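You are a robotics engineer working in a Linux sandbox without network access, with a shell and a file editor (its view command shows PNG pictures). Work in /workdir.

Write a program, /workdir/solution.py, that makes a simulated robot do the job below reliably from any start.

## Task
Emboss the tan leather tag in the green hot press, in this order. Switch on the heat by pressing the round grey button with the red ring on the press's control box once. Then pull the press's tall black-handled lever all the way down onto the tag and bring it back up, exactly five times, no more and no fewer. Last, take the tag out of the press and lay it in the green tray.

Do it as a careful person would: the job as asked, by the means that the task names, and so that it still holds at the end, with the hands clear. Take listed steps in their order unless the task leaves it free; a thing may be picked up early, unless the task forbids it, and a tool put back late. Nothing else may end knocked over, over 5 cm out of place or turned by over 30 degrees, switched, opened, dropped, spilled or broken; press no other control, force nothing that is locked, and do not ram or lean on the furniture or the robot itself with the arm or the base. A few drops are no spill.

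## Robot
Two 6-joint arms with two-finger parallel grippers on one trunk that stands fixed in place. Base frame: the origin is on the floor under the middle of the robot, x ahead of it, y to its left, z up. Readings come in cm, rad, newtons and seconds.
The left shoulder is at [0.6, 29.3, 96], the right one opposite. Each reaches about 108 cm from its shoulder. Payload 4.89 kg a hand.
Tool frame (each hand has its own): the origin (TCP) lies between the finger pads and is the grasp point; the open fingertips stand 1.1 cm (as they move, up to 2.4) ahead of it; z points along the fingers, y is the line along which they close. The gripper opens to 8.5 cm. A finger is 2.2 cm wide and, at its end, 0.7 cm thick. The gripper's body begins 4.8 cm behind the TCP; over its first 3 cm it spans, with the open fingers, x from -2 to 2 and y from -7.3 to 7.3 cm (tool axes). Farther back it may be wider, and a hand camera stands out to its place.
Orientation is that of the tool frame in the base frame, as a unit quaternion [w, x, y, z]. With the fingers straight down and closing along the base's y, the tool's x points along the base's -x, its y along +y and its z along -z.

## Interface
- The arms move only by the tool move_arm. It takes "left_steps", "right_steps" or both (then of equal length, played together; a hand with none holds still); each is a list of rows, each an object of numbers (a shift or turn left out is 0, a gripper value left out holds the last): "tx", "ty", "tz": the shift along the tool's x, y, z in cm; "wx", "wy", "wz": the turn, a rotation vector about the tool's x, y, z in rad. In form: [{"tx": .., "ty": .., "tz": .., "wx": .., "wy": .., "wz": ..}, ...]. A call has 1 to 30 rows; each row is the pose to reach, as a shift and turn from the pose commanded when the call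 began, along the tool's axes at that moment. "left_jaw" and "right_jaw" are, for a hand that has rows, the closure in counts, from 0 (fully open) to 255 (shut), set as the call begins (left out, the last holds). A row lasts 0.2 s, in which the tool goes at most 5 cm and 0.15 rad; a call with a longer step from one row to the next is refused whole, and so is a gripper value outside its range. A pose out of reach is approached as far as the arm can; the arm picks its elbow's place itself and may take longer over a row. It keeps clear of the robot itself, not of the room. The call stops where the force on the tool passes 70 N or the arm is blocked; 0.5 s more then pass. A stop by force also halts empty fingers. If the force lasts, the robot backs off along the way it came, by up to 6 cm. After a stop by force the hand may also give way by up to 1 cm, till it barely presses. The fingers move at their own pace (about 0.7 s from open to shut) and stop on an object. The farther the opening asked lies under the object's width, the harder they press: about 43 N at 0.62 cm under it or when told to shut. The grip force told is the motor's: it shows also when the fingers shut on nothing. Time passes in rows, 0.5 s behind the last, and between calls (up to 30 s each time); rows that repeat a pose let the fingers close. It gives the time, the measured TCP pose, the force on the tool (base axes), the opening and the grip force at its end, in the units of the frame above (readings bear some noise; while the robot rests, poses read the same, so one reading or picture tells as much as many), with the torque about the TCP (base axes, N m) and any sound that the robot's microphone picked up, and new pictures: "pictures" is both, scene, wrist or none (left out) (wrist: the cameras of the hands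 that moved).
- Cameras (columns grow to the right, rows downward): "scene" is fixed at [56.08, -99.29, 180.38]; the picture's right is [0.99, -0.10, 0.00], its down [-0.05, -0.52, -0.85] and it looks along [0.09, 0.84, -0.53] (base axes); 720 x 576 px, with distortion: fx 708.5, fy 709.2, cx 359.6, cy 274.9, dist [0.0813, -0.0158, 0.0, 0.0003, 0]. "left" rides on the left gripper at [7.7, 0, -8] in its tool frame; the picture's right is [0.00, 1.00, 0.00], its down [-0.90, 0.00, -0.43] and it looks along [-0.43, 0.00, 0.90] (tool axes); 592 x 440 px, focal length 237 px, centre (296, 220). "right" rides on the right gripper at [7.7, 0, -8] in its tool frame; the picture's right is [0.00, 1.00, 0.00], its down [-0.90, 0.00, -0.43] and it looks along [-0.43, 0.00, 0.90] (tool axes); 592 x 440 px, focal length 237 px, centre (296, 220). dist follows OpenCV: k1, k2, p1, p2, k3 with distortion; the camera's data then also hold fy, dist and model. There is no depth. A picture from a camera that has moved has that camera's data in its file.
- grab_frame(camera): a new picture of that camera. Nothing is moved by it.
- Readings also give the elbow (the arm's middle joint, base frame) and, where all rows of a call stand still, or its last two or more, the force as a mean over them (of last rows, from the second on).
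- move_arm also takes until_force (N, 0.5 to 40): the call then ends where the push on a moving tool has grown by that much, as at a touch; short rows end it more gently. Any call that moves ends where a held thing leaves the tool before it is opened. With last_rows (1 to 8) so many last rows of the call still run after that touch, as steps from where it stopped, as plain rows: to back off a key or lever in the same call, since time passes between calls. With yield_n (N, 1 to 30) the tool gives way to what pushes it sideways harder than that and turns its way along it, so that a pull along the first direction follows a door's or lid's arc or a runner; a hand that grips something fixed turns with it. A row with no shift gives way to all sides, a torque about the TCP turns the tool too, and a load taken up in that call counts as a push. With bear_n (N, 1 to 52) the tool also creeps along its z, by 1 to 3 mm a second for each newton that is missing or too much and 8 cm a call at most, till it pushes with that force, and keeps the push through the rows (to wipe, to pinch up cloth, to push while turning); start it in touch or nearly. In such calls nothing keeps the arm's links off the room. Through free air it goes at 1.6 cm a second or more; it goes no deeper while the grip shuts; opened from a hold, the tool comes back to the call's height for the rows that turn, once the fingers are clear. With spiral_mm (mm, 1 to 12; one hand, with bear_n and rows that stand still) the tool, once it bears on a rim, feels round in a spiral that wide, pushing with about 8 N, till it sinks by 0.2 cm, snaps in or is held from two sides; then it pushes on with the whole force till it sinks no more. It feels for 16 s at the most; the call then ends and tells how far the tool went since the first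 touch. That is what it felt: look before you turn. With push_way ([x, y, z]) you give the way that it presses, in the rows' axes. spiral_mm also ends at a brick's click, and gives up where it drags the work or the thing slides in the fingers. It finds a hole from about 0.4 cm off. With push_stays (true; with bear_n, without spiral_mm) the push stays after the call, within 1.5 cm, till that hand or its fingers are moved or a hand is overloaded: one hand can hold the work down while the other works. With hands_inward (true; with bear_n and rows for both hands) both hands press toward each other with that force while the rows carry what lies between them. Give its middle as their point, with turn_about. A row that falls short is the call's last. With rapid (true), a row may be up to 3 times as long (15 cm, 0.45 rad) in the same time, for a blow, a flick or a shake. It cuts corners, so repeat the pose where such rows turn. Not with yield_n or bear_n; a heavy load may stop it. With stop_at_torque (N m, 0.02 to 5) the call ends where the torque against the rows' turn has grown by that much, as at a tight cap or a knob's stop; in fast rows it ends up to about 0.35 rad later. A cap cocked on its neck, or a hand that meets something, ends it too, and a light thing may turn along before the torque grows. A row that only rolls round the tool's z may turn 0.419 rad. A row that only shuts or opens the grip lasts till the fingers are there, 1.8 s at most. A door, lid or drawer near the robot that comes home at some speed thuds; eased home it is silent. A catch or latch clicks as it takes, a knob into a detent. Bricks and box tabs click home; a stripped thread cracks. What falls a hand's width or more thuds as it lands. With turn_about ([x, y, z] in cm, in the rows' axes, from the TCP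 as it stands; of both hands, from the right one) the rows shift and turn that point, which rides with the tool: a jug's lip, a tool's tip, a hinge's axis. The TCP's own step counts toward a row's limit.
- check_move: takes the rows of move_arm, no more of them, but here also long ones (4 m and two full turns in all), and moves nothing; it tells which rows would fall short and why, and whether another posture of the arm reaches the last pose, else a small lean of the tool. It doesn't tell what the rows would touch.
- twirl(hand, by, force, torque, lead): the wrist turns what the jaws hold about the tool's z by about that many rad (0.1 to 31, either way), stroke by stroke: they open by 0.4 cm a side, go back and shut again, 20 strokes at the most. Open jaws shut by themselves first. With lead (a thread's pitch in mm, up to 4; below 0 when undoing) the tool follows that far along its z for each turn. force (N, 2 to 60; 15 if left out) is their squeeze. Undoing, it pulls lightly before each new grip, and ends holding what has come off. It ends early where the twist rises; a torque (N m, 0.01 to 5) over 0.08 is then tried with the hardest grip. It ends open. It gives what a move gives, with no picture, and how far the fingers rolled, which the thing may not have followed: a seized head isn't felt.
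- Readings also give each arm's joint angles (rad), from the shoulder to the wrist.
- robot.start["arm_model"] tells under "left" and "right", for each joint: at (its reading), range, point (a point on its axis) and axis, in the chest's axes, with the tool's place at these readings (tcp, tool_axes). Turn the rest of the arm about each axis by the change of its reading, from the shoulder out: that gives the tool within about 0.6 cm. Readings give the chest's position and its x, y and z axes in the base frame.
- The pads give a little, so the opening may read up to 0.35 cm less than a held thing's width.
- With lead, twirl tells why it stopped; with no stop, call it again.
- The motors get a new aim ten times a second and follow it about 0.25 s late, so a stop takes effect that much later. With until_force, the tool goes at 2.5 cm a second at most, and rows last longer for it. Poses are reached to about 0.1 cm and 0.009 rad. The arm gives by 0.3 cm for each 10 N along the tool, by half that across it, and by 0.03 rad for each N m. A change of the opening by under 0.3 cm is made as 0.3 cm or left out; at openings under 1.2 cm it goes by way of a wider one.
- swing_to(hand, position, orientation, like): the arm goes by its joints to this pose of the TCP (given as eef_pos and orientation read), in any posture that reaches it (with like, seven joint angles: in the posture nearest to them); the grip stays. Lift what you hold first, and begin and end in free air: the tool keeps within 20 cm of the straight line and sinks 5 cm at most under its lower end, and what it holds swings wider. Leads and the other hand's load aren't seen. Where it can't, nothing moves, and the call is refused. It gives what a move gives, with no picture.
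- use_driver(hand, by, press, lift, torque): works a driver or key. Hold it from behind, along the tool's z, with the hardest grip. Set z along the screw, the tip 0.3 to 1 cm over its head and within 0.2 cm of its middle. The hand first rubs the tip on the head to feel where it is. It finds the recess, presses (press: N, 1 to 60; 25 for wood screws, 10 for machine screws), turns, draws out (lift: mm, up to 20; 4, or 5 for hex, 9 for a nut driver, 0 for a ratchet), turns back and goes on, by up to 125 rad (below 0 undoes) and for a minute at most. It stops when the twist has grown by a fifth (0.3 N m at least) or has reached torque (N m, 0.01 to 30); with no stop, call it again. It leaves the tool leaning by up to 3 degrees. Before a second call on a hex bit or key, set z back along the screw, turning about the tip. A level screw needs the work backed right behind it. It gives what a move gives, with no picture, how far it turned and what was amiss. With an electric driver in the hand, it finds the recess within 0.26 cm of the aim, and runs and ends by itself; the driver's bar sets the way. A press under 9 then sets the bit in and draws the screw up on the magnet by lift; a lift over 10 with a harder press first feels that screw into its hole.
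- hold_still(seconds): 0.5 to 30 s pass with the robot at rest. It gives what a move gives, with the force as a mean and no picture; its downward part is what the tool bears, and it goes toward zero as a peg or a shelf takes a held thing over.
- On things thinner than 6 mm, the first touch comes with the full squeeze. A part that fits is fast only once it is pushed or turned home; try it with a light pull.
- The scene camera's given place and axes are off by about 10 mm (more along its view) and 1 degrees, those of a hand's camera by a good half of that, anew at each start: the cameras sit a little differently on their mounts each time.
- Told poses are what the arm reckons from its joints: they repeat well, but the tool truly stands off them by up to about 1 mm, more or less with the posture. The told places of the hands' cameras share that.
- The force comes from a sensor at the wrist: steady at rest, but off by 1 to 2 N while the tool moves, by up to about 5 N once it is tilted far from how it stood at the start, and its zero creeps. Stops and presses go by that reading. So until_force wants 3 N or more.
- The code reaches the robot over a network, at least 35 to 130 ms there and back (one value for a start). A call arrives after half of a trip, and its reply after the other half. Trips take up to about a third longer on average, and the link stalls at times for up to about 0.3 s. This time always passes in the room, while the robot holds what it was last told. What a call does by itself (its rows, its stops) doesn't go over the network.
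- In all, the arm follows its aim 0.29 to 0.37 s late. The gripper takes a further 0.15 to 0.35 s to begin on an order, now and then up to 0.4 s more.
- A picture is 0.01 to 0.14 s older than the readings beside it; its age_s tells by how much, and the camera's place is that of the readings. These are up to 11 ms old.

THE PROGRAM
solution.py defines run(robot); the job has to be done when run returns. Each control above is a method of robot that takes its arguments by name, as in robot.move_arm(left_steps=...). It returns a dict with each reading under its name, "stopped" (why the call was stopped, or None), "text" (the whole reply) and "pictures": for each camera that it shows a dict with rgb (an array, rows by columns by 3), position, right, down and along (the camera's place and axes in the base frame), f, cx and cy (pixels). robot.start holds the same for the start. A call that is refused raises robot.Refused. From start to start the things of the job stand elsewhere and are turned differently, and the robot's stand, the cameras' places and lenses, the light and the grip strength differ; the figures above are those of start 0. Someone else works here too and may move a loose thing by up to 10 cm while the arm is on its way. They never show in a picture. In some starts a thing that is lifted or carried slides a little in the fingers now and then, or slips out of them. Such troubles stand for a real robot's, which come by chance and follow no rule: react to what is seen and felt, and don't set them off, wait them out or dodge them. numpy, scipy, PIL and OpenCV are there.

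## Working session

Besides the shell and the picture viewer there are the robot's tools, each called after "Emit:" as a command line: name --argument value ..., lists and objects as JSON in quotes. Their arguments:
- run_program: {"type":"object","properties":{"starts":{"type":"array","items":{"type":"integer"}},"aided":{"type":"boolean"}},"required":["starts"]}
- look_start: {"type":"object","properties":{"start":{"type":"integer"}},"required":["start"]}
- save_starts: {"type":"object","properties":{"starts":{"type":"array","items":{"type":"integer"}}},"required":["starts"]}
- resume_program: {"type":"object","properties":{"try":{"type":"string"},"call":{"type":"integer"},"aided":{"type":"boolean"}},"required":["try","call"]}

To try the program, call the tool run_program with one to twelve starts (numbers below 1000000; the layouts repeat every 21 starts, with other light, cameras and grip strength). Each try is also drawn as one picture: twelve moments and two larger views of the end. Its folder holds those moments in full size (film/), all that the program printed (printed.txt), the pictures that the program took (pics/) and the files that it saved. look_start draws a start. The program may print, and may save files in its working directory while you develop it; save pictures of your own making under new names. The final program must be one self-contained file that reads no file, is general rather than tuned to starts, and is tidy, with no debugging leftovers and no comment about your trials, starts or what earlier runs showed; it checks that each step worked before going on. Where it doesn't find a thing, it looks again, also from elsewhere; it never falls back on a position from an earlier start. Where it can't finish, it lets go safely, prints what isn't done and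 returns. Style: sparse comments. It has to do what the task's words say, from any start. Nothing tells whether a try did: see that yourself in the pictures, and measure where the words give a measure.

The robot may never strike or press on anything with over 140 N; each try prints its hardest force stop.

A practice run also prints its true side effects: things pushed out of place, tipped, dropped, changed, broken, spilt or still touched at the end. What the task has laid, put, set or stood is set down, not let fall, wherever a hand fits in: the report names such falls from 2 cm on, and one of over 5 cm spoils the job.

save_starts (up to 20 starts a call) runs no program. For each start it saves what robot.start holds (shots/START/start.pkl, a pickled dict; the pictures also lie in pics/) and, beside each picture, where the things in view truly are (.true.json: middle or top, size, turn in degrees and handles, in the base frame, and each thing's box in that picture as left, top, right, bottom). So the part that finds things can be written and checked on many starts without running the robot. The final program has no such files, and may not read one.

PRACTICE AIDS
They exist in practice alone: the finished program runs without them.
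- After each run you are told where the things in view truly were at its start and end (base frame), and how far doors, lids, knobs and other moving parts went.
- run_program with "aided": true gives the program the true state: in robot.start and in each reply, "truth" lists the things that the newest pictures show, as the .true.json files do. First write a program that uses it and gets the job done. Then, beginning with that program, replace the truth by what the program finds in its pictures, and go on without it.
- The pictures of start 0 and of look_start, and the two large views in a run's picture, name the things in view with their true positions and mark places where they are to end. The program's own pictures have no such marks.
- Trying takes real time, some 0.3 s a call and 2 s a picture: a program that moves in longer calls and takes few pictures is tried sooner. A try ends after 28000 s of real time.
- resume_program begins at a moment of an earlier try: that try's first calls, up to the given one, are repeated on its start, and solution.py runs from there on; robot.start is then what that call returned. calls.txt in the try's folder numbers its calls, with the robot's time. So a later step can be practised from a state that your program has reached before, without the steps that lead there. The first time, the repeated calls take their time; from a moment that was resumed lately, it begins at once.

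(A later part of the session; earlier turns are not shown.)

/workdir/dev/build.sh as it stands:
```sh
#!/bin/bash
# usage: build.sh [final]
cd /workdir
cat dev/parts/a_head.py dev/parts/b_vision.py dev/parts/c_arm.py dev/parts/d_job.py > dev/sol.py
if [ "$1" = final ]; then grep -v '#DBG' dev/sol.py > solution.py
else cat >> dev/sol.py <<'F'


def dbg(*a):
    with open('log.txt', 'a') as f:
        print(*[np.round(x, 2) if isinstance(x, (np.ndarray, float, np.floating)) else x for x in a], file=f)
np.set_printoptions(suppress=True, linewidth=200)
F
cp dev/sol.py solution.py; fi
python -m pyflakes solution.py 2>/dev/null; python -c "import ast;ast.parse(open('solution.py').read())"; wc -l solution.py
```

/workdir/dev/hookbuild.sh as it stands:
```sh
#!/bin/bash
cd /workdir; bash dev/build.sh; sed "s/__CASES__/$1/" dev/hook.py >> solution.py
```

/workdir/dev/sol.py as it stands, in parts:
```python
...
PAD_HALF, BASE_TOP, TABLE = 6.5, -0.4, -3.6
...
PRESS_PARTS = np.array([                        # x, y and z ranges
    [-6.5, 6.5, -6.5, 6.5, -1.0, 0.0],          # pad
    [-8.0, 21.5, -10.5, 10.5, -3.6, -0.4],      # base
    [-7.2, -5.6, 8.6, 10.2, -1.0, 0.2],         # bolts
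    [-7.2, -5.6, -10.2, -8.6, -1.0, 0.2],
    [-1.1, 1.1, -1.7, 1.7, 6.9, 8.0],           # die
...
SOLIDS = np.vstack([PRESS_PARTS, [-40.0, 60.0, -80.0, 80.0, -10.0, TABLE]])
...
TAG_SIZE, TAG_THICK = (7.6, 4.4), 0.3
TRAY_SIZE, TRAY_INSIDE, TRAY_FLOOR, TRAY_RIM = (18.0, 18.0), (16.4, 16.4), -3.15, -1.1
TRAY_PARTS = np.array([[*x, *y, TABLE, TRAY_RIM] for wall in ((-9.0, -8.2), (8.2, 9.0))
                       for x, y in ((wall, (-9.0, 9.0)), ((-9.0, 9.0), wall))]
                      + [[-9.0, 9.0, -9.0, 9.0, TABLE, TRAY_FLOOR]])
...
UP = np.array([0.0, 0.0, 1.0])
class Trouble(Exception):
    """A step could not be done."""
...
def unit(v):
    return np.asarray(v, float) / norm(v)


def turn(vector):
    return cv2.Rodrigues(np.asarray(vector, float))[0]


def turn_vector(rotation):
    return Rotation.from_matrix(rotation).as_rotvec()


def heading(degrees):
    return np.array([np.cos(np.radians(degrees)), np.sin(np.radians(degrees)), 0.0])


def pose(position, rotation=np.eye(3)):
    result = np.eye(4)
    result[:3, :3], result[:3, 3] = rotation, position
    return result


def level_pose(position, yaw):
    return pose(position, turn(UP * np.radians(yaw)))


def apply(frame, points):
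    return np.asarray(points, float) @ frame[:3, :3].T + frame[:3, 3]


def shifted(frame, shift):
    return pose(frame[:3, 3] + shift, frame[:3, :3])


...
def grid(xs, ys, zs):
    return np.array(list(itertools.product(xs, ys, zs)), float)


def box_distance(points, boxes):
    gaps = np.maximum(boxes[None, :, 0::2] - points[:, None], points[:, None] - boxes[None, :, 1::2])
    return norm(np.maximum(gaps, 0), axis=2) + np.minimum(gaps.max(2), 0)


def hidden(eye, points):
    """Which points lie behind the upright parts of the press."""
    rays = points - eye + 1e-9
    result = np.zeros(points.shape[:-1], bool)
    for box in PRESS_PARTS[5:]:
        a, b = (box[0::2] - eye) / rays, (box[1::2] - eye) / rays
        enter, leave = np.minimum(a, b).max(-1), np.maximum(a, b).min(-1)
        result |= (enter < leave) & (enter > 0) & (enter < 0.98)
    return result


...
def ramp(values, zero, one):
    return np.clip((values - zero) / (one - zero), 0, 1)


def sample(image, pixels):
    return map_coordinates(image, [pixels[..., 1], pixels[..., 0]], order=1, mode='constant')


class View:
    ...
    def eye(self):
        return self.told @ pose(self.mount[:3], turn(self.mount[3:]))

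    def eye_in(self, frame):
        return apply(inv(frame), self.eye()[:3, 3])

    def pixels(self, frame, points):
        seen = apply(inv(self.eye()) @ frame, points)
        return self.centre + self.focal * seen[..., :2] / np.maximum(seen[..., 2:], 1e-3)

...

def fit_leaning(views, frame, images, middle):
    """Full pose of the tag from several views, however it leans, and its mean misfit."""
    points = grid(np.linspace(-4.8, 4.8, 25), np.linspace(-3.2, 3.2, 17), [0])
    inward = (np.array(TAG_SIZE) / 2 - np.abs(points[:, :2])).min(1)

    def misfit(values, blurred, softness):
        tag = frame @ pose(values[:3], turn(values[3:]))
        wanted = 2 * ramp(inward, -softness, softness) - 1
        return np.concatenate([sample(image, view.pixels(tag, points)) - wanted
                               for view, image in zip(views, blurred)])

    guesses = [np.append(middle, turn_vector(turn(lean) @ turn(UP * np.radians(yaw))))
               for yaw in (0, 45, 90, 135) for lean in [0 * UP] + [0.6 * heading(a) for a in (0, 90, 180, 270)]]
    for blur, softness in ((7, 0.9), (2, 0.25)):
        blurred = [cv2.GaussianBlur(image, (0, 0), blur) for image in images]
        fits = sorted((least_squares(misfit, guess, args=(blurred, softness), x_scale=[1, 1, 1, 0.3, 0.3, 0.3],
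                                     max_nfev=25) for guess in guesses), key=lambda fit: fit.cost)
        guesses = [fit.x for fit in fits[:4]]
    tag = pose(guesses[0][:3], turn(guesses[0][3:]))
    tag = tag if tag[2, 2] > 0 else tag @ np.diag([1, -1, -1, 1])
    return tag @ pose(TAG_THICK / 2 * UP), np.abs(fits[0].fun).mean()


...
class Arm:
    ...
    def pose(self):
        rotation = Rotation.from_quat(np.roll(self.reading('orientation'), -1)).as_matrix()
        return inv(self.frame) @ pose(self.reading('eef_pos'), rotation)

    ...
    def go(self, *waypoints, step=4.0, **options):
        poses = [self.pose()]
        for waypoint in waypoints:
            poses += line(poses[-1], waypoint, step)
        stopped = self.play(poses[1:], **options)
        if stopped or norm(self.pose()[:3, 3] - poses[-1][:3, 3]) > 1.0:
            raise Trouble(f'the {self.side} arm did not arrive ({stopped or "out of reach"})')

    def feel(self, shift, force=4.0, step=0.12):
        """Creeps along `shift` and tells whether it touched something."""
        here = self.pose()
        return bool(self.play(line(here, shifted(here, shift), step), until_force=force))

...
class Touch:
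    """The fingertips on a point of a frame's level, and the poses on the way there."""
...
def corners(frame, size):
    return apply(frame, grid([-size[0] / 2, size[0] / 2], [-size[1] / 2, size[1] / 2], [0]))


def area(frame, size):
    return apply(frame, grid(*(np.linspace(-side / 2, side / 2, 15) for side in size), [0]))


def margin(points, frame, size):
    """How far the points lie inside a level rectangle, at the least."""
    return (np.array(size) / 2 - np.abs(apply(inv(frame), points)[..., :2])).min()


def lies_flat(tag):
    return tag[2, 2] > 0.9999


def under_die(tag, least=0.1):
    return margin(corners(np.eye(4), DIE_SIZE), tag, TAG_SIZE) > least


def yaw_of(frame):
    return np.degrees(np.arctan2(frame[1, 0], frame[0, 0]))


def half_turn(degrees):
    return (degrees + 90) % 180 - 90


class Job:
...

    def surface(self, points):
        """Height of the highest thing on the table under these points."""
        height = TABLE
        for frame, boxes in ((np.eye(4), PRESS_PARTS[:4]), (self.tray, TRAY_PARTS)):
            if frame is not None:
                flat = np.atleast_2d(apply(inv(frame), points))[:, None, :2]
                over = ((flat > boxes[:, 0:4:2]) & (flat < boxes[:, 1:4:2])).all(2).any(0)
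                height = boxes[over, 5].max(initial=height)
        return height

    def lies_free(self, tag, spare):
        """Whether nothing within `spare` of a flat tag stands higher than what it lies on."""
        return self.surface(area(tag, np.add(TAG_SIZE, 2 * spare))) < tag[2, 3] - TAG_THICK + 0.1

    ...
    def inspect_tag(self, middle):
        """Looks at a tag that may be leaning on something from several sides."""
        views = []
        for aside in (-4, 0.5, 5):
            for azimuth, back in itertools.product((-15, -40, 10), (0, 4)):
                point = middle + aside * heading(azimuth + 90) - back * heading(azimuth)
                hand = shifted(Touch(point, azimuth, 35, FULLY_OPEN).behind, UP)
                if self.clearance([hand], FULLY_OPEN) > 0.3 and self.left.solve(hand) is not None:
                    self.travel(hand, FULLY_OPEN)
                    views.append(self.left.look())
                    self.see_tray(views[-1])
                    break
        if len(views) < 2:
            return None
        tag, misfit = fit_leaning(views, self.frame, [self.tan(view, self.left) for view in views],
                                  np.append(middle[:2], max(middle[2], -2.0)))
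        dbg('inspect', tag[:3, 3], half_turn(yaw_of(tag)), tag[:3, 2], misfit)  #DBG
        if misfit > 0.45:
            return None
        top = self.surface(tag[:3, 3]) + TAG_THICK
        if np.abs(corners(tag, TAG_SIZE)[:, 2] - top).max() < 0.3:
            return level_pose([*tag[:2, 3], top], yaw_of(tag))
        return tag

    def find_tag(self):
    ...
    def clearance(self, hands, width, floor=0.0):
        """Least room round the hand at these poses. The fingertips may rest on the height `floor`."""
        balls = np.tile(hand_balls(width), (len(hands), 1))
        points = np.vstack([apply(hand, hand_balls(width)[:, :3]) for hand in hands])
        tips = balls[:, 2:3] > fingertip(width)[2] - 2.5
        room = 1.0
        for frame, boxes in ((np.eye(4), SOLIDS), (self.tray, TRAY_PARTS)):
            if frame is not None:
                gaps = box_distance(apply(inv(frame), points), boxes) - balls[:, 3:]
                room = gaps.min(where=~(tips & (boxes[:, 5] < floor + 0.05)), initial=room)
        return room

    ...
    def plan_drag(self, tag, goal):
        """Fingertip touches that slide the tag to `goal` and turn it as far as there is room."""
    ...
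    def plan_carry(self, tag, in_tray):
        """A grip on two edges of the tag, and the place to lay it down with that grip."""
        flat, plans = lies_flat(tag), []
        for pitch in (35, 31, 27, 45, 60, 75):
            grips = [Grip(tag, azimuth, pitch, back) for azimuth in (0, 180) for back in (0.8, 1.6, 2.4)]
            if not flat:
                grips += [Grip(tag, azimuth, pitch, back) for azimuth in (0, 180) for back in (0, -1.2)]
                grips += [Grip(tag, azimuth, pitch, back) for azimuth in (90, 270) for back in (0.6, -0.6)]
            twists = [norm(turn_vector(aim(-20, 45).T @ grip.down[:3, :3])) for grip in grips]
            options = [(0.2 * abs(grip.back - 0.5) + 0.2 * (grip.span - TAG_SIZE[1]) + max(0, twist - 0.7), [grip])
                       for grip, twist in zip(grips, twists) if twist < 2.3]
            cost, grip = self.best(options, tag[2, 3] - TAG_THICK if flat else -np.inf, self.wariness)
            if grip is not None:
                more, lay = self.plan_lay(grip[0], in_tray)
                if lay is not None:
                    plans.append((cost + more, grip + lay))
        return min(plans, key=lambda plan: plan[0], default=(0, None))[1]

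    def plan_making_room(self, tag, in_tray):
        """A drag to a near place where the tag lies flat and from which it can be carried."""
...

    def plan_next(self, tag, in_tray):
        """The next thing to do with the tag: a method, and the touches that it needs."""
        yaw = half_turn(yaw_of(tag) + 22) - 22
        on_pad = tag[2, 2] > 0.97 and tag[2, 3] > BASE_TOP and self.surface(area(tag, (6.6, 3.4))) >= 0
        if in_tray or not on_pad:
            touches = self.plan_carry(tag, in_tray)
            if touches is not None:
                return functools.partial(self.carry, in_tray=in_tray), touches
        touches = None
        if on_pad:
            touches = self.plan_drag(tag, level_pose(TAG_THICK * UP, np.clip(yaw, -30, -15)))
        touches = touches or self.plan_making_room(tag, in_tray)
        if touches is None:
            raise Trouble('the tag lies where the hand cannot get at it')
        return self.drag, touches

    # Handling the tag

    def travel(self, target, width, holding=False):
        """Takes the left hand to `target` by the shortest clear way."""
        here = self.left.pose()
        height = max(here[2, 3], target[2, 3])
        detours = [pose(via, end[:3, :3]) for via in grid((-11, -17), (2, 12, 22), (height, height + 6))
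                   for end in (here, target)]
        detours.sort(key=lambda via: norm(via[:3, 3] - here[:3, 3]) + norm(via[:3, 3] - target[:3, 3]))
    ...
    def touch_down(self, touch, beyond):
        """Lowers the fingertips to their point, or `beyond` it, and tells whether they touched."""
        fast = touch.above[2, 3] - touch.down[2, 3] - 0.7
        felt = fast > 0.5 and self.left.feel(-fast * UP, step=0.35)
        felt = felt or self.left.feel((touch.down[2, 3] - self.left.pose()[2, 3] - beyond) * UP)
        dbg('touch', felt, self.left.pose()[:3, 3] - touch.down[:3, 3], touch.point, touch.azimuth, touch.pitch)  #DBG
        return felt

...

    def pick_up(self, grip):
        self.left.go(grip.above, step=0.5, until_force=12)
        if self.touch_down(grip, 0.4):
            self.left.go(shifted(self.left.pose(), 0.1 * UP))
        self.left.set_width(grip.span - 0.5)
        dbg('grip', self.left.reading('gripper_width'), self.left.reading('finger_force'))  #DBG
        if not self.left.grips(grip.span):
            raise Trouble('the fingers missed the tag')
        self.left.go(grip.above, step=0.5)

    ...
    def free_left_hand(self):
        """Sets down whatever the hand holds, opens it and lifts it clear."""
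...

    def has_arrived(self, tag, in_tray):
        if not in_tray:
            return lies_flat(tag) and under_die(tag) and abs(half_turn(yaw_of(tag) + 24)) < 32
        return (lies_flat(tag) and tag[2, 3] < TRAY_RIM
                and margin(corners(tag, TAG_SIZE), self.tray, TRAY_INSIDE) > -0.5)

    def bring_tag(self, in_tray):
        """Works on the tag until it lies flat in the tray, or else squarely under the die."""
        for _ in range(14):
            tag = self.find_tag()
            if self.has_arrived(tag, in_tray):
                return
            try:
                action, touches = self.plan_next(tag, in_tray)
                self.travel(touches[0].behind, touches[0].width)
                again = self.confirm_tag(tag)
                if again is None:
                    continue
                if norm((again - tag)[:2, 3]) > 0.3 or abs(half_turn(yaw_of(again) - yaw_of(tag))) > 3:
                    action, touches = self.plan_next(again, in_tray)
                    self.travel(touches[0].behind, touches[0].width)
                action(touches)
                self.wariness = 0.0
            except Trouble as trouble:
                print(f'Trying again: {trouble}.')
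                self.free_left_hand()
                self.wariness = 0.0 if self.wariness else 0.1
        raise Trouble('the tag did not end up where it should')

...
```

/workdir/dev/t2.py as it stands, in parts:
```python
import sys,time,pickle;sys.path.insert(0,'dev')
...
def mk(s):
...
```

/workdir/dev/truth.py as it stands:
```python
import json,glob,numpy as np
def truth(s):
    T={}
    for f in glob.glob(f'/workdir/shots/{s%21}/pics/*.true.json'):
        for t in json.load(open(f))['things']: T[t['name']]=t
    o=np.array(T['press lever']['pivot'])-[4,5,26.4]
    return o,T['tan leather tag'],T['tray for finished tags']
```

```bash
cd /workdir && cat > dev/ed.py <<'E'
def sub(path, old, new):
    s=open(path).read(); assert s.count(old)==1,(path,old,s.count(old)); open(path,'w').write(s.replace(old,new))
def between(path, start, end, new):
    s=open(path).read(); i=s.index(start); j=s.index(end,i+1) if end else len(s); open(path,'w').write(s[:i]+new+s[j:])
A,B,C,D=['/workdir/dev/parts/'+n+'.py' for n in('a_head','b_vision','c_arm','d_job')]
E
python - <<'E'
import sys;sys.path.insert(0,'dev');from ed import *
between(A,'def hidden(',None,'''def hidden(eye, points, boxes=PRESS_PARTS[5:]):
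    """Which points lie behind the boxes; these are the press's upright parts unless given."""
    rays = points - eye + 1e-9
    result = np.zeros(points.shape[:-1], bool)
    for box in boxes:
        a, b = (box[0::2] - eye) / rays, (box[1::2] - eye) / rays
        enter, leave = np.minimum(a, b).max(-1), np.maximum(a, b).min(-1)
        result |= (enter < leave) & (enter > 0) & (enter < 0.98)
    return result
''')
between(B,'def fit_leaning(',None,'''def fit_leaning(views, frame, images, middle, obstacles):
    """Full pose of the tag's top from several views, however it leans, and its mean misfit."""
    points = grid(np.linspace(-4.8, 4.8, 25), np.linspace(-3.2, 3.2, 17), [0])
    inward = (np.array(TAG_SIZE) / 2 - np.abs(points[:, :2])).min(1)

    def fit(guess, blurred, softness, visible=True):
        wanted = 2 * ramp(inward, -softness, softness) - 1

        def misfit(values):
            tag = frame @ pose(values[:3], turn(values[3:]))
            seen = np.array([sample(image, view.pixels(tag, points)) for view, image in zip(views, blurred)])
            return ((seen - wanted) * visible).ravel()

        return least_squares(misfit, guess, x_scale=[1, 1, 1, 0.3, 0.3, 0.3], max_nfev=25)

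    guesses = [np.append(middle, turn_vector(turn(lean) @ turn(UP * np.radians(yaw))))
               for yaw in (0, 45, 90, 135) for lean in [0 * UP] + [0.6 * heading(a) for a in (0, 90, 180, 270)]]
    for blur, softness in ((7, 0.9), (2, 0.25)):
        blurred = [cv2.GaussianBlur(image, (0, 0), blur) for image in images]
        fits = sorted((fit(guess, blurred, softness) for guess in guesses), key=lambda result: result.cost)
        guesses = [result.x for result in fits[:4]]
    best = fits[0]
    for _ in range(2):
        placed = apply(pose(best.x[:3], turn(best.x[3:])), points)
        covered = [[hidden(view.eye_in(frame @ place), apply(inv(place), placed) + 0.3 * UP, boxes)
                    for place, boxes in obstacles] for view in views]
        best = fit(best.x, blurred, softness, ~np.any(covered, axis=1))
    tag = pose(best.x[:3], turn(best.x[3:]))
    tag = tag if tag[2, 2] > 0 else tag @ np.diag([1, -1, -1, 1])
    return tag @ pose(TAG_THICK / 2 * UP), np.abs(best.fun).mean()
''')
between(D,'    def surface(self','    def lies_free','''    def obstacles(self, press_parts):
        return [(np.eye(4), press_parts)] + ([] if self.tray is None else [(self.tray, TRAY_PARTS)])

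    def surface(self, points):
        """Height of the highest thing on the table under these points."""
        height = TABLE
        for frame, boxes in self.obstacles(PRESS_PARTS[:4]):
            flat = np.atleast_2d(apply(inv(frame), points))[:, None, :2]
            over = ((flat > boxes[:, 0:4:2]) & (flat < boxes[:, 1:4:2])).all(2).any(0)
            height = boxes[over, 5].max(initial=height)
        return height

''')
sub(D,'''        for frame, boxes in ((np.eye(4), SOLIDS), (self.tray, TRAY_PARTS)):
            if frame is not None:
                gaps = box_distance(apply(inv(frame), points), boxes) - balls[:, 3:]
                room = gaps.min(where=~(tips & (boxes[:, 5] < floor + 0.05)), initial=room)
''','''        for frame, boxes in self.obstacles(SOLIDS):
            gaps = box_distance(apply(inv(frame), points), boxes) - balls[:, 3:]
            room = gaps.min(where=~(tips & (boxes[:, 5] < floor + 0.05)), initial=room)
''')
sub(D,'''np.append(middle[:2], max(middle[2], -2.0)))''','''np.append(middle[:2], max(middle[2], -2.0)), self.obstacles(PRESS_PARTS))''')
sub(D,'''        top = self.surface(tag[:3, 3]) + TAG_THICK
        if np.abs(corners(tag, TAG_SIZE)[:, 2] - top).max() < 0.3:
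            return level_pose([*tag[:2, 3], top], yaw_of(tag))
        return tag
''','''        flat = level_pose([*tag[:2, 3], self.surface(tag[:3, 3]) + TAG_THICK], yaw_of(tag))
        if tag[2, 2] > 0.994 and abs(tag[2, 3] - flat[2, 3]) < 0.5 and self.lies_free(flat, -0.5):
            return flat
        return tag
''')
sub(D,'''    def plan_next(self''','''    def plan_nudge(self, tag):
        """A level push on the upper edge of a leaning tag that takes it off what it leans on."""
        outline = area(tag, TAG_SIZE)
        top = outline[outline[:, 2] > outline[:, 2].max() - 0.2].mean(0)
        downhill = unit(tag[:3, 2] * [1, 1, 0])
        path = top + np.linspace(-2.5, 3.5, 25)[:, None] * downhill
        path[:, 2] = self.surface(path) + 0.2
        if path[0, 2] > top[2] + 0.1:
            return None
        options = [(abs(azimuth + 20) / 100 + abs(pitch - 75) / 50,
                    [Touch(point, azimuth, pitch, 0.0) for point in path[::12]])
                   for azimuth in range(-80, 41, 20) for pitch in (85, 70, 55, 40)]
        return self.best(options, path[0, 2])[1]

    def plan_next(self''')
between(D,'    def plan_next(self','    # Handling the tag','''    def plan_next(self, tag, in_tray):
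        """The next thing to do with the tag: a method, and the touches that it needs."""
        on_pad = tag[2, 2] > 0.97 and tag[2, 3] > BASE_TOP and self.surface(area(tag, (6.6, 3.4))) >= 0
        centred = level_pose(TAG_THICK * UP, np.clip(half_turn(yaw_of(tag) + 22) - 22, -30, -15))
        ways = [(in_tray or not on_pad, functools.partial(self.carry, in_tray=in_tray),
                 lambda: self.plan_carry(tag, in_tray)),
                (on_pad, self.drag, lambda: self.plan_drag(tag, centred)),
                (not lies_flat(tag), self.nudge, lambda: self.plan_nudge(tag)),
                (lies_flat(tag) or not self.over_tray(tag), self.drag, lambda: self.plan_making_room(tag, in_tray))]
        for suits, action, plan in ways:
            touches = plan() if suits else None
            if touches is not None:
                return action, touches
        raise Trouble('the tag lies where the hand cannot get at it')

''')
sub(D,'''    def pick_up(self''','''    def nudge(self, touches):
        first, last = touches[0], touches[-1]
        self.left.go(first.above, step=0.5, until_force=12)
        if self.touch_down(first, 0.0):
            self.left.go(shifted(self.left.pose(), 0.15 * UP))
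        self.left.feel(last.point - first.point, step=0.3)
        self.free_left_hand()

    def pick_up(self''')
between(D,'    def has_arrived','    def bring_tag','''    def over_tray(self, tag):
        return self.tray is not None and margin(tag[:3, 3], self.tray, TRAY_INSIDE) > 0

    def has_arrived(self, tag, in_tray):
        if in_tray:
            return self.over_tray(tag) and corners(tag, TAG_SIZE)[:, 2].max() < TRAY_RIM - 0.5
        return lies_flat(tag) and under_die(tag) and abs(half_turn(yaw_of(tag) + 24)) < 32

''')
E
bash dev/hookbuild.sh "[('rim',0,1)]"
cat > dev/t3.py <<'E'
import sys;sys.path.insert(0,'dev')
from t2 import *
sol.dbg=lambda *a:None
def one(k):
    g=np.random.default_rng(k);s=k%21;j,_=mk(s)
    kind=['base','rim out','rim in'][k%3 if k<63 else g.integers(3)] if 0 else ['base','rim out','rim in'][g.integers(3)]
    way=unit(j.tray[:3,3])
    if kind=='base':
        p=way*10.5/way[1];down=np.array([0,1.,0]);top,floor=-0.4,TABLE
        if p[0]<-8:p[0]=-7
    else:
        loc=apply(inv(j.tray),np.zeros(3));i=np.abs(loc[:2]).argmax();n=np.zeros(3);n[i]=np.sign(loc[i])
        r=9 if kind=='rim out' else 8.2
        p=apply(j.tray,loc*r/abs(loc[i]));down=j.tray[:3,:3]@n*(1 if kind=='rim out' else -1);top=TRAY_RIM;floor=TABLE if kind=='rim out' else TRAY_FLOOR
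    p[2]=top
    yaw=g.uniform(-45,10);R0=turn(UP*np.radians(yaw))
    c=corners(pose(np.zeros(3),R0),TAG_SIZE);ext=(c@down).max()
    over=g.uniform(0,ext*0.8)  # overhang past the edge
    L=2*ext-over
    if L<(top-floor)*1.1:return None
    a=np.arcsin((top-floor)/L);T=turn(np.cross(UP,down)*a)
    tag=pose(p+T@(down*(ext-over)+0.3*UP),T@R0)
    o=area(tag,TAG_SIZE)
    if any(j.surface(q)>q[2] for q in o[::3]):return None
    t=time.time()
    try:act,tc=j.plan_next(tag,True);name=getattr(act,'func',act).__name__+f' az{tc[0].azimuth} p{tc[0].pitch}'
    except Trouble:name='NONE'
    return f'{kind:8s} s{s} tilt{np.degrees(a):.0f} over{over:.1f} {name} {time.time()-t:.1f}s'
if __name__=='__main__':
    rs=[r for r in Pool(2).map(one,range(130)) if r]
    import collections
    print(collections.Counter((r[:8],r[8:].split()[3]) for r in rs))
    for r in sorted(rs):
        if 'carry' not in r:print(r)
    print(max(float(r.split()[-1][:-1]) for r in rs))
E
python dev/t3.py
```

```text
1088 solution.py
Counter({('rim out ', 'carry'): 19, ('rim out ', 'nudge'): 17, ('rim in  ', 'nudge'): 12, ('base    ', 'nudge'): 11, ('base    ', 'carry'): 8, ('rim in  ', 'carry'): 7, ('base    ', 'drag'): 6, ('base    ', 'NONE'): 4, ('rim in  ', 'NONE'): 3, ('rim out ', 'drag'): 2})
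base     s0 tilt36 over0.2 drag az-60.0 p45 0.6s
base     s0 tilt39 over0.1 drag az-60.0 p45 0.5s
base     s0 tilt50 over1.7 nudge az-20 p40 0.1s
base     s11 tilt44 over1.7 drag az-20.0 p45 0.8s
base     s12 tilt31 over0.2 nudge az-40 p40 0.1s
base     s14 tilt35 over0.6 nudge az-20 p40 0.1s
base     s14 tilt38 over2.0 NONE 0.2s
base     s14 tilt50 over2.5 NONE 0.2s
base     s15 tilt46 over2.2 NONE 0.1s
base     s16 tilt37 over0.2 nudge az-40 p40 0.2s
base     s16 tilt38 over3.1 nudge az-40 p40 3.6s
base     s18 tilt23 over0.2 drag az-40.0 p45 11.3s
base     s18 tilt25 over0.7 drag az-40.0 p45 9.7s
base     s18 tilt40 over2.9 drag az-20.0 p45 11.2s
base     s2 tilt36 over1.0 nudge az-20 p40 0.1s
base     s2 tilt37 over0.3 nudge az-40 p40 0.2s
base     s3 tilt36 over0.3 nudge az-40 p40 0.2s
base     s6 tilt51 over2.2 NONE 0.1s
base     s7 tilt40 over0.9 nudge az-40 p40 0.2s
base     s8 tilt25 over0.5 nudge az-20 p40 0.1s
base     s9 tilt29 over0.3 nudge az-40 p55 0.2s
rim in   s11 tilt23 over0.9 nudge az-20 p70 0.1s
rim in   s11 tilt27 over0.7 nudge az-20 p70 0.1s
rim in   s12 tilt24 over1.4 nudge az-20 p40 0.2s
rim in   s13 tilt22 over0.5 nudge az-20 p55 0.1s
rim in   s13 tilt32 over1.9 NONE 0.1s
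rim in   s17 tilt17 over1.2 nudge az-20 p70 0.1s
rim in   s17 tilt19 over1.8 nudge az-20 p70 0.1s
rim in   s18 tilt19 over0.8 NONE 0.3s
rim in   s18 tilt21 over0.3 NONE 0.4s
rim in   s19 tilt25 over0.5 nudge az-20 p55 0.2s
rim in   s19 tilt36 over2.2 nudge az-20 p55 0.2s
rim in   s20 tilt24 over0.5 nudge az-20 p55 0.2s
rim in   s20 tilt26 over0.2 nudge az-20 p55 0.2s
rim in   s7 tilt36 over1.6 nudge az-20 p40 0.2s
rim in   s7 tilt38 over1.6 nudge az-20 p40 0.2s
rim out  s1 tilt21 over0.1 nudge az-20 p70 0.2s
rim out  s1 tilt21 over0.4 nudge az-20 p70 0.2s
rim out  s1 tilt34 over0.1 nudge az-20 p70 0.2s
rim out  s11 tilt34 over0.4 nudge az-20 p70 0.1s
rim out  s12 tilt32 over0.4 nudge az-20 p55 0.2s
rim out  s14 tilt30 over0.1 nudge az-20 p55 0.2s
rim out  s14 tilt39 over2.0 nudge az-20 p55 0.1s
rim out  s15 tilt52 over1.8 nudge az-20 p55 0.1s
rim out  s16 tilt18 over0.9 nudge az-20 p40 0.2s
rim out  s18 tilt35 over2.1 drag az-20.0 p33 7.8s
rim out  s19 tilt36 over0.5 nudge az-20 p55 0.2s
rim out  s19 tilt36 over1.6 nudge az-20 p55 0.1s
rim out  s20 tilt26 over0.3 nudge az-20 p40 0.2s
rim out  s20 tilt38 over0.7 nudge az-20 p55 0.1s
rim out  s20 tilt39 over1.8 nudge az-20 p40 0.2s
rim out  s4 tilt37 over1.8 drag az-70.0 p60 0.6s
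rim out  s4 tilt44 over1.4 nudge az-20 p70 0.1s
rim out  s7 tilt28 over0.8 nudge az-20 p55 0.2s
rim out  s7 tilt45 over1.6 nudge az-20 p55 0.2s
11.3
```

```bash
cd /workdir && python - <<'E'
import sys;sys.path.insert(0,'dev');from ed import *
sub(D,"for azimuth in (90, 270) for back in (0.6, -0.6)]","for azimuth in (90, 270) for back in (0.6, -0.6, 1.4, -1.4)]")
sub(D,"for azimuth in (0, 180) for back in (0, -1.2)]","for azimuth in (0, 180) for back in (0, -1.2, -2.4, 3.0)]")
E
bash dev/hookbuild.sh "[('rim',-1.5,1.2),('rim',-0.5,1.2),('base',0.3,2.5)]"; python dev/t3.py | head -1
```

```text
1088 solution.py
Counter({('rim out ', 'carry'): 22, ('rim out ', 'nudge'): 14, ('rim in  ', 'nudge'): 11, ('base    ', 'carry'): 11, ('base    ', 'nudge'): 9, ('rim in  ', 'carry'): 8, ('base    ', 'drag'): 5, ('base    ', 'NONE'): 4, ('rim in  ', 'NONE'): 3, ('rim out ', 'drag'): 2})
```

Emit:
run_program --starts '[44,57,58,59,60,61,62,63,64,65,66,67]' --aided true

```text
start 44: the program ran to its end; ended at 187 s after 106 calls; force stops 0; side effects: none; picture: runs/013_start44/film.png
truly, at the start (base frame, cm): heat switch of the press middle [83.0, -21.5, 79.0], slid to -0.0 (shut 0.0, open 0.2); press lever middle [88.8, -2.0, 116.6], turned to -0.0 degrees (shut 0.0, open 90.0); tan leather tag middle [83.0, -9.5, 78.3], turned -138.0 degrees; tray for finished tags top [82.0, 31.1, 74.8], turned 126.0 degrees
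truly, at the end (base frame, cm): heat switch of the press middle [83.0, -21.5, 79.0], slid to -0.0 (shut 0.0, open 0.2); press lever middle [88.8, -2.0, 116.6], turned to -0.0 degrees (shut 0.0, open 90.0); tan leather tag middle [81.6, 30.5, 75.1], turned 160.0 degrees; tray for finished tags top [82.0, 31.1, 74.8], turned 126.0 degrees; tray of blank tags middle [73.0, -45.8, 75.7], turned 0.0 degrees; tray for finished tags middle [82.0, 31.1, 75.7], turned 126.0 degrees; heated die middle [82.0, -7.0, 91.3], slid to -0.0 (shut 0.0, open 6.9); temperature dial of the press middle [81.9, -31.5, 79.3], turned to 0.0 degrees (shut 0.0, open 270.0)
truly, parts that move: heat switch of the press slides from 0 (shut) to 2 (open) mm: -0 at the start, -0 to -0 on the way, -0 at the end; press lever turns from 0 (shut) to 90 (open) degrees: -0 at the start, -0 to -0 on the way, -0 at the end; heated die slides from 0 (shut) to 69 (open) mm: -0 at the start, -0 to -0 on the way, -0 at the end; temperature dial of the press turns from 0 (shut) to 270 (open) degrees: 0 at the start, 0 to 0 on the way, 0 at the end
case base 2.4
Trying again: the tag slipped from the fingers.
Done

start 57: the program ran to its end; ended at 180 s after 107 calls; force stops 0; side effects: none; picture: runs/013_start57/film.png
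truly, at the start (base frame, cm): heat switch of the press middle [83.0, -21.5, 79.0], slid to -0.0 (shut 0.0, open 0.2); press lever middle [88.8, -2.0, 116.6], turned to -0.0 degrees (shut 0.0, open 90.0); tan leather tag middle [80.2, -3.7, 78.3], turned 148.0 degrees; tray for finished tags top [80.7, 18.5, 74.8], turned 153.0 degrees
truly, at the end (base frame, cm): heat switch of the press middle [83.0, -21.5, 79.0], slid to -0.0 (shut 0.0, open 0.2); press lever middle [88.8, -2.0, 116.6], turned to -0.0 degrees (shut 0.0, open 90.0); tan leather tag middle [80.7, 18.7, 75.1], turned 161.0 degrees; tray for finished tags top [80.8, 19.0, 74.8], turned 154.0 degrees; tray for finished tags middle [80.8, 19.0, 75.7], turned 154.0 degrees; tray of blank tags middle [73.0, -40.0, 75.7], turned 0.0 degrees; heated die middle [82.0, -7.0, 91.3], slid to -0.0 (shut 0.0, open 6.9); temperature dial of the press middle [81.9, -31.5, 79.3], turned to 0.0 degrees (shut 0.0, open 270.0)
truly, parts that move: heat switch of the press slides from 0 (shut) to 2 (open) mm: -0 at the start, -0 to -0 on the way, -0 at the end; press lever turns from 0 (shut) to 90 (open) degrees: -0 at the start, -0 to -0 on the way, -0 at the end; heated die slides from 0 (shut) to 69 (open) mm: -0 at the start, -0 to -0 on the way, -0 at the end; temperature dial of the press turns from 0 (shut) to 270 (open) degrees: 0 at the start, 0 to 0 on the way, 0 at the end
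case base 2.06
Trying again: the tag slipped from the fingers.
Trying again: nothing was felt under the fingers.
Done

start 58: the program ran to its end; ended at 138 s after 79 calls; force stops 0; side effects: none; picture: runs/013_start58/film.png
truly, at the start (base frame, cm): heat switch of the press middle [83.0, -26.5, 79.0], slid to -0.0 (shut 0.0, open 0.2); press lever middle [88.8, -7.0, 116.6], turned to -0.0 degrees (shut 0.0, open 90.0); tan leather tag middle [84.3, -13.9, 78.3], turned -136.0 degrees; tray for finished tags top [89.8, 19.0, 74.8], turned 123.0 degrees
truly, at the end (base frame, cm): heat switch of the press middle [83.0, -26.5, 79.0], slid to -0.0 (shut 0.0, open 0.2); press lever middle [88.8, -7.0, 116.6], turned to -0.0 degrees (shut 0.0, open 90.0); tan leather tag middle [89.4, 18.8, 75.1], turned 159.0 degrees; tray for finished tags top [89.8, 19.0, 74.8], turned 123.0 degrees; tray of blank tags middle [73.0, -52.1, 75.7], turned 0.0 degrees; heated die middle [82.0, -12.0, 91.3], slid to -0.0 (shut 0.0, open 6.9); temperature dial of the press middle [81.9, -36.5, 79.3], turned to 0.0 degrees (shut 0.0, open 270.0); tray for finished tags middle [89.8, 19.0, 75.7], turned 123.0 degrees
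truly, parts that move: heat switch of the press slides from 0 (shut) to 2 (open) mm: -0 at the start, -0 to -0 on the way, -0 at the end; press lever turns from 0 (shut) to 90 (open) degrees: -0 at the start, -0 to -0 on the way, -0 at the end; heated die slides from 0 (shut) to 69 (open) mm: -0 at the start, -0 to -0 on the way, -0 at the end; temperature dial of the press turns from 0 (shut) to 270 (open) degrees: 0 at the start, 0 to 0 on the way, 0 at the end
case rim 0.62
Trying again: the tag slipped from the fingers.
Done

start 59: the program ran to its end; ended at 252 s after 157 calls; force stops 0; side effects: none; picture: runs/013_start59/film.png
truly, at the start (base frame, cm): heat switch of the press middle [83.0, -16.5, 79.0], slid to -0.0 (shut 0.0, open 0.2); press lever middle [88.8, 3.0, 116.6], turned to -0.0 degrees (shut 0.0, open 90.0); tan leather tag middle [84.7, -3.4, 78.3], turned -129.0 degrees; tray for finished tags top [68.9, 23.7, 74.8], turned -28.0 degrees
truly, at the end (base frame, cm): heat switch of the press middle [83.0, -16.5, 79.0], slid to -0.0 (shut 0.0, open 0.2); press lever middle [88.8, 3.0, 116.6], turned to -0.0 degrees (shut 0.0, open 90.0); tan leather tag middle [67.3, 25.3, 75.1], turned 160.0 degrees; tray for finished tags top [67.4, 25.4, 74.8], turned -34.0 degrees; tray for finished tags middle [67.4, 25.4, 75.7], turned -34.0 degrees; heated die middle [82.0, -2.0, 91.3], slid to -0.0 (shut 0.0, open 6.9); temperature dial of the press middle [81.9, -26.5, 79.3], turned to 0.0 degrees (shut 0.0, open 270.0); tray of blank tags middle [73.0, -55.0, 75.7], turned 0.0 degrees
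truly, parts that move: heat switch of the press slides from 0 (shut) to 2 (open) mm: -0 at the start, -0 to -0 on the way, -0 at the end; press lever turns from 0 (shut) to 90 (open) degrees: -0 at the start, -0 to -0 on the way, -0 at the end; heated die slides from 0 (shut) to 69 (open) mm: -0 at the start, -0 to -0 on the way, -0 at the end; temperature dial of the press turns from 0 (shut) to 270 (open) degrees: 0 at the start, 0 to 0 on the way, 0 at the end
case base 1.07
Trying again: the tag slipped from the fingers.
Trying again: the tag lies where the hand cannot get at it.
Done

start 60: the program ran to its end; ended at 107 s after 66 calls; force stops 0; side effects: none; picture: runs/013_start60/film.png
truly, at the start (base frame, cm): heat switch of the press middle [83.0, -26.5, 79.0], slid to -0.0 (shut 0.0, open 0.2); press lever middle [88.8, -7.0, 116.6], turned to -0.0 degrees (shut 0.0, open 90.0); tan leather tag middle [85.4, -11.3, 78.3], turned -69.0 degrees; tray for finished tags top [103.4, 23.2, 74.8], turned 150.0 degrees
truly, at the end (base frame, cm): heat switch of the press middle [83.0, -26.5, 79.0], slid to -0.0 (shut 0.0, open 0.2); press lever middle [88.8, -7.0, 116.6], turned to -0.0 degrees (shut 0.0, open 90.0); tan leather tag middle [100.5, 17.7, 75.1], turned -33.0 degrees; tray for finished tags top [103.4, 23.2, 74.8], turned 150.0 degrees; heated die middle [82.0, -12.0, 91.3], slid to -0.0 (shut 0.0, open 6.9); temperature dial of the press middle [81.9, -36.5, 79.3], turned to 0.0 degrees (shut 0.0, open 270.0)
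truly, parts that move: heat switch of the press slides from 0 (shut) to 2 (open) mm: -0 at the start, -0 to -0 on the way, -0 at the end; press lever turns from 0 (shut) to 90 (open) degrees: -0 at the start, -0 to -0 on the way, -0 at the end; heated die slides from 0 (shut) to 69 (open) mm: -0 at the start, -0 to -0 on the way, -0 at the end; temperature dial of the press turns from 0 (shut) to 270 (open) degrees: 0 at the start, 0 to 0 on the way, 0 at the end
case rim 1.15
Trying again: the tag slipped from the fingers.
Done

start 61: the program ran to its end; ended at 173 s after 93 calls; force stops 0; side effects: none; picture: runs/013_start61/film.png
truly, at the start (base frame, cm): press lever middle [88.8, -2.0, 116.6], turned to -0.0 degrees (shut 0.0, open 90.0); tan leather tag middle [82.7, -8.9, 78.3], turned 156.0 degrees; tray for finished tags top [87.4, 33.4, 74.8], turned 9.0 degrees
truly, at the end (base frame, cm): heat switch of the press middle [83.0, -21.5, 79.0], slid to -0.0 (shut 0.0, open 0.2); press lever middle [88.8, -2.0, 116.6], turned to -0.0 degrees (shut 0.0, open 90.0); tan leather tag middle [87.3, 32.4, 75.1], turned 160.0 degrees; tray for finished tags top [87.4, 33.4, 74.8], turned 9.0 degrees; tray of blank tags middle [66.3, -52.0, 75.7], turned 0.0 degrees; heated die middle [82.0, -7.0, 91.3], slid to -0.0 (shut 0.0, open 6.9); temperature dial of the press middle [81.9, -31.5, 79.3], turned to 0.0 degrees (shut 0.0, open 270.0); tray for finished tags middle [87.4, 33.4, 75.7], turned 9.0 degrees
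truly, parts that move: press lever turns from 0 (shut) to 90 (open) degrees: -0 at the start, -0 to -0 on the way, -0 at the end; heated die slides from 0 (shut) to 69 (open) mm: -0 at the start, -0 to -0 on the way, -0 at the end; temperature dial of the press turns from 0 (shut) to 270 (open) degrees: 0 at the start, 0 to 0 on the way, 0 at the end; heat switch of the press slides from 0 (shut) to 2 (open) mm: -0 at the start, -0 to -0 on the way, -0 at the end; glue scale tare button slides from 0 (shut) to 2 (open) mm: -0 at the start, -0 to -0 on the way, -0 at the end
case base 1.76
Trying again: the tag slipped from the fingers.
Done

start 62: the program ran to its end; ended at 209 s after 162 calls; force stops 0; side effects: none; picture: runs/013_start62/film.png
truly, at the start (base frame, cm): heat switch of the press middle [83.0, -26.5, 79.0], slid to -0.0 (shut 0.0, open 0.2); press lever middle [88.8, -7.0, 116.6], turned to -0.0 degrees (shut 0.0, open 90.0); tan leather tag middle [84.6, -9.2, 78.3], turned 2.0 degrees; tray for finished tags top [81.3, 13.1, 74.8], turned -105.0 degrees
truly, at the end (base frame, cm): heat switch of the press middle [83.0, -26.5, 79.0], slid to -0.0 (shut 0.0, open 0.2); press lever middle [88.8, -7.0, 116.6], turned to -0.0 degrees (shut 0.0, open 90.0); tan leather tag middle [81.7, 1.2, 74.7], turned 0.0 degrees; tray for finished tags top [81.1, 15.0, 74.8], turned -102.0 degrees; tray for finished tags middle [81.1, 15.0, 75.7], turned -102.0 degrees; heated die middle [82.0, -12.0, 91.3], slid to -0.0 (shut 0.0, open 6.9); temperature dial of the press middle [81.9, -36.5, 79.3], turned to 0.0 degrees (shut 0.0, open 270.0); tray of blank tags middle [73.0, -64.7, 75.7], turned 0.0 degrees
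truly, parts that move: heat switch of the press slides from 0 (shut) to 2 (open) mm: -0 at the start, -0 to -0 on the way, -0 at the end; press lever turns from 0 (shut) to 90 (open) degrees: -0 at the start, -0 to -0 on the way, -0 at the end; heated die slides from 0 (shut) to 69 (open) mm: -0 at the start, -0 to -0 on the way, -0 at the end; temperature dial of the press turns from 0 (shut) to 270 (open) degrees: 0 at the start, 0 to 0 on the way, 0 at the end
case base 0.9
Trying again: the tag slipped from the fingers.
Trying again: the tag lies where the hand cannot get at it.
Trying again: the tag lies where the hand cannot get at it.
Trying again: the tag lies where the hand cannot get at it.
Trying again: the tag lies where the hand cannot get at it.
Trying again: the tag lies where the hand cannot get at it.
Trying again: the tag lies where the hand cannot get at it.
Trying again: the tag lies where the hand cannot get at it.
Trying again: the tag lies where the hand cannot get at it.
Trying again: the tag lies where the hand cannot get at it.
Trying again: nothing was felt under the fingers.
Trying again: the tag lies where the hand cannot get at it.
Trying again: the tag lies where the hand cannot get at it.
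FAILED the tag did not end up where it should

start 63: the program ran to its end; ended at 134 s after 78 calls; force stops 0; side effects: none; picture: runs/013_start63/film.png
truly, at the start (base frame, cm): press lever middle [88.8, 3.0, 116.6], turned to -0.0 degrees (shut 0.0, open 90.0); tan leather tag middle [82.5, -4.4, 78.3], turned -138.0 degrees; tray for finished tags top [65.9, 35.7, 74.8], turned -10.0 degrees
truly, at the end (base frame, cm): heat switch of the press middle [83.0, -16.5, 79.0], slid to -0.0 (shut 0.0, open 0.2); press lever middle [88.8, 3.0, 116.6], turned to -0.0 degrees (shut 0.0, open 90.0); tan leather tag middle [65.8, 35.8, 75.1], turned 160.0 degrees; tray for finished tags top [65.9, 35.7, 74.8], turned -10.0 degrees; tray for finished tags middle [65.9, 35.7, 75.7], turned -10.0 degrees; tray of blank tags middle [67.5, -47.0, 75.7], turned 0.0 degrees; heated die middle [82.0, -2.0, 91.3], slid to -0.0 (shut 0.0, open 6.9); temperature dial of the press middle [81.9, -26.5, 79.3], turned to 0.0 degrees (shut 0.0, open 270.0)
truly, parts that move: press lever turns from 0 (shut) to 90 (open) degrees: -0 at the start, -0 to -0 on the way, -0 at the end; heated die slides from 0 (shut) to 69 (open) mm: -0 at the start, -0 to -0 on the way, -0 at the end; heat switch of the press slides from 0 (shut) to 2 (open) mm: -0 at the start, -0 to -0 on the way, -0 at the end; temperature dial of the press turns from 0 (shut) to 270 (open) degrees: 0 at the start, 0 to 0 on the way, 0 at the end
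case rim 0.3
Trying again: the tag slipped from the fingers.
Done

start 64: the program ran to its end; ended at 100 s after 62 calls; force stops 0; side effects: none; picture: runs/013_start64/film.png
truly, at the start (base frame, cm): heat switch of the press middle [83.0, -21.5, 79.0], slid to -0.0 (shut 0.0, open 0.2); press lever middle [88.8, -2.0, 116.6], turned to -0.0 degrees (shut 0.0, open 90.0); tan leather tag middle [83.3, -5.5, 78.3], turned -158.0 degrees; tray for finished tags top [74.7, 25.0, 74.8], turned -108.0 degrees
truly, at the end (base frame, cm): heat switch of the press middle [83.0, -21.5, 79.0], slid to -0.0 (shut 0.0, open 0.2); press lever middle [88.8, -2.0, 116.6], turned to -0.0 degrees (shut 0.0, open 90.0); tan leather tag middle [77.2, 17.8, 75.1], turned 165.0 degrees; tray for finished tags top [74.7, 25.0, 74.8], turned -108.0 degrees; tray for finished tags middle [74.7, 25.0, 75.7], turned -108.0 degrees; tray of blank tags middle [73.0, -44.9, 75.7], turned 0.0 degrees; heated die middle [82.0, -7.0, 91.3], slid to -0.0 (shut 0.0, open 6.9); temperature dial of the press middle [81.9, -31.5, 79.3], turned to 0.0 degrees (shut 0.0, open 270.0)
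truly, parts that move: heat switch of the press slides from 0 (shut) to 2 (open) mm: -0 at the start, -0 to -0 on the way, -0 at the end; press lever turns from 0 (shut) to 90 (open) degrees: -0 at the start, -0 to -0 on the way, -0 at the end; heated die slides from 0 (shut) to 69 (open) mm: -0 at the start, -0 to -0 on the way, -0 at the end; temperature dial of the press turns from 0 (shut) to 270 (open) degrees: 0 at the start, 0 to 0 on the way, 0 at the end
case rim -0.32
Trying again: the tag slipped from the fingers.
Done

start 65: the program ran to its end; ended at 133 s after 82 calls; force stops 0; side effects: none; picture: runs/013_start65/film.png
truly, at the start (base frame, cm): heat switch of the press middle [83.0, -21.5, 79.0], slid to -0.0 (shut 0.0, open 0.2); press lever middle [88.8, -2.0, 116.6], turned to -0.0 degrees (shut 0.0, open 90.0); tan leather tag middle [83.0, -9.5, 78.3], turned -138.0 degrees; tray for finished tags top [82.0, 31.1, 74.8], turned 126.0 degrees
truly, at the end (base frame, cm): heat switch of the press middle [83.0, -21.5, 79.0], slid to -0.0 (shut 0.0, open 0.2); press lever middle [88.8, -2.0, 116.6], turned to -0.0 degrees (shut 0.0, open 90.0); tan leather tag middle [82.4, 31.6, 75.1], turned 162.0 degrees; tray for finished tags top [82.0, 31.1, 74.8], turned 126.0 degrees; tray of blank tags middle [73.0, -45.8, 75.7], turned 0.0 degrees; heated die middle [82.0, -7.0, 91.3], slid to -0.0 (shut 0.0, open 6.9); tray for finished tags middle [82.0, 31.1, 75.7], turned 126.0 degrees; temperature dial of the press middle [81.9, -31.5, 79.3], turned to 0.0 degrees (shut 0.0, open 270.0)
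truly, parts that move: heat switch of the press slides from 0 (shut) to 2 (open) mm: -0 at the start, -0 to -0 on the way, -0 at the end; press lever turns from 0 (shut) to 90 (open) degrees: -0 at the start, -0 to -0 on the way, -0 at the end; heated die slides from 0 (shut) to 69 (open) mm: -0 at the start, -0 to -0 on the way, -0 at the end; temperature dial of the press turns from 0 (shut) to 270 (open) degrees: 0 at the start, 0 to 0 on the way, 0 at the end
case base 0.64
Trying again: the tag slipped from the fingers.
Done

start 66: the program ran to its end; ended at 202 s after 113 calls; force stops 0; side effects: none; picture: runs/013_start66/film.png
truly, at the start (base frame, cm): heat switch of the press middle [83.0, -26.5, 79.0], slid to -0.0 (shut 0.0, open 0.2); press lever middle [88.8, -7.0, 116.6], turned to -0.0 degrees (shut 0.0, open 90.0); tan leather tag middle [82.4, -14.4, 78.3], turned 91.0 degrees; tray for finished tags top [90.8, 19.7, 74.8], turned 108.0 degrees
truly, at the end (base frame, cm): heat switch of the press middle [83.0, -26.5, 79.0], slid to -0.0 (shut 0.0, open 0.2); press lever middle [88.8, -7.0, 116.6], turned to -0.0 degrees (shut 0.0, open 90.0); tan leather tag middle [88.8, 20.1, 75.1], turned 159.0 degrees; tray for finished tags top [90.8, 19.7, 74.8], turned 108.0 degrees; heated die middle [82.0, -12.0, 91.3], slid to -0.0 (shut 0.0, open 6.9); temperature dial of the press middle [81.9, -36.5, 79.3], turned to 0.0 degrees (shut 0.0, open 270.0); tray for finished tags middle [90.8, 19.7, 75.7], turned 108.0 degrees
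truly, parts that move: heat switch of the press slides from 0 (shut) to 2 (open) mm: -0 at the start, -0 to -0 on the way, -0 at the end; press lever turns from 0 (shut) to 90 (open) degrees: -0 at the start, -0 to -0 on the way, -0 at the end; heated die slides from 0 (shut) to 69 (open) mm: -0 at the start, -0 to -0 on the way, -0 at the end; temperature dial of the press turns from 0 (shut) to 270 (open) degrees: 0 at the start, 0 to 0 on the way, 0 at the end
case base 2.03
Trying again: the tag slipped from the fingers.
Done

start 67: the program ran to its end; ended at 191 s after 106 calls; force stops 0; side effects: none; picture: runs/013_start67/film.png
truly, at the start (base frame, cm): press lever middle [88.8, -2.0, 116.6], turned to -0.0 degrees (shut 0.0, open 90.0); tan leather tag middle [84.5, -6.2, 78.3], turned -140.0 degrees; tray for finished tags top [68.7, 22.4, 74.8], turned 79.0 degrees
truly, at the end (base frame, cm): heat switch of the press middle [83.0, -21.5, 79.0], slid to -0.0 (shut 0.0, open 0.2); press lever middle [88.8, -2.0, 116.6], turned to -0.0 degrees (shut 0.0, open 90.0); tan leather tag middle [68.7, 22.2, 75.1], turned 159.0 degrees; tray for finished tags top [68.7, 22.4, 74.8], turned 79.0 degrees; tray for finished tags middle [68.7, 22.4, 75.7], turned 79.0 degrees; heated die middle [82.0, -7.0, 91.3], slid to -0.0 (shut 0.0, open 6.9); temperature dial of the press middle [81.9, -31.5, 79.3], turned to 0.0 degrees (shut 0.0, open 270.0); tray of blank tags middle [79.1, -52.0, 75.7], turned 0.0 degrees
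truly, parts that move: press lever turns from 0 (shut) to 90 (open) degrees: -0 at the start, -0 to -0 on the way, -0 at the end; heated die slides from 0 (shut) to 69 (open) mm: -0 at the start, -0 to -0 on the way, -0 at the end; temperature dial of the press turns from 0 (shut) to 270 (open) degrees: 0 at the start, 0 to 0 on the way, 0 at the end; heat switch of the press slides from 0 (shut) to 2 (open) mm: -0 at the start, -0 to -0 on the way, -0 at the end
case base 0.35
Trying again: the tag slipped from the fingers.
Trying again: the fingers missed the tag.
Done
```

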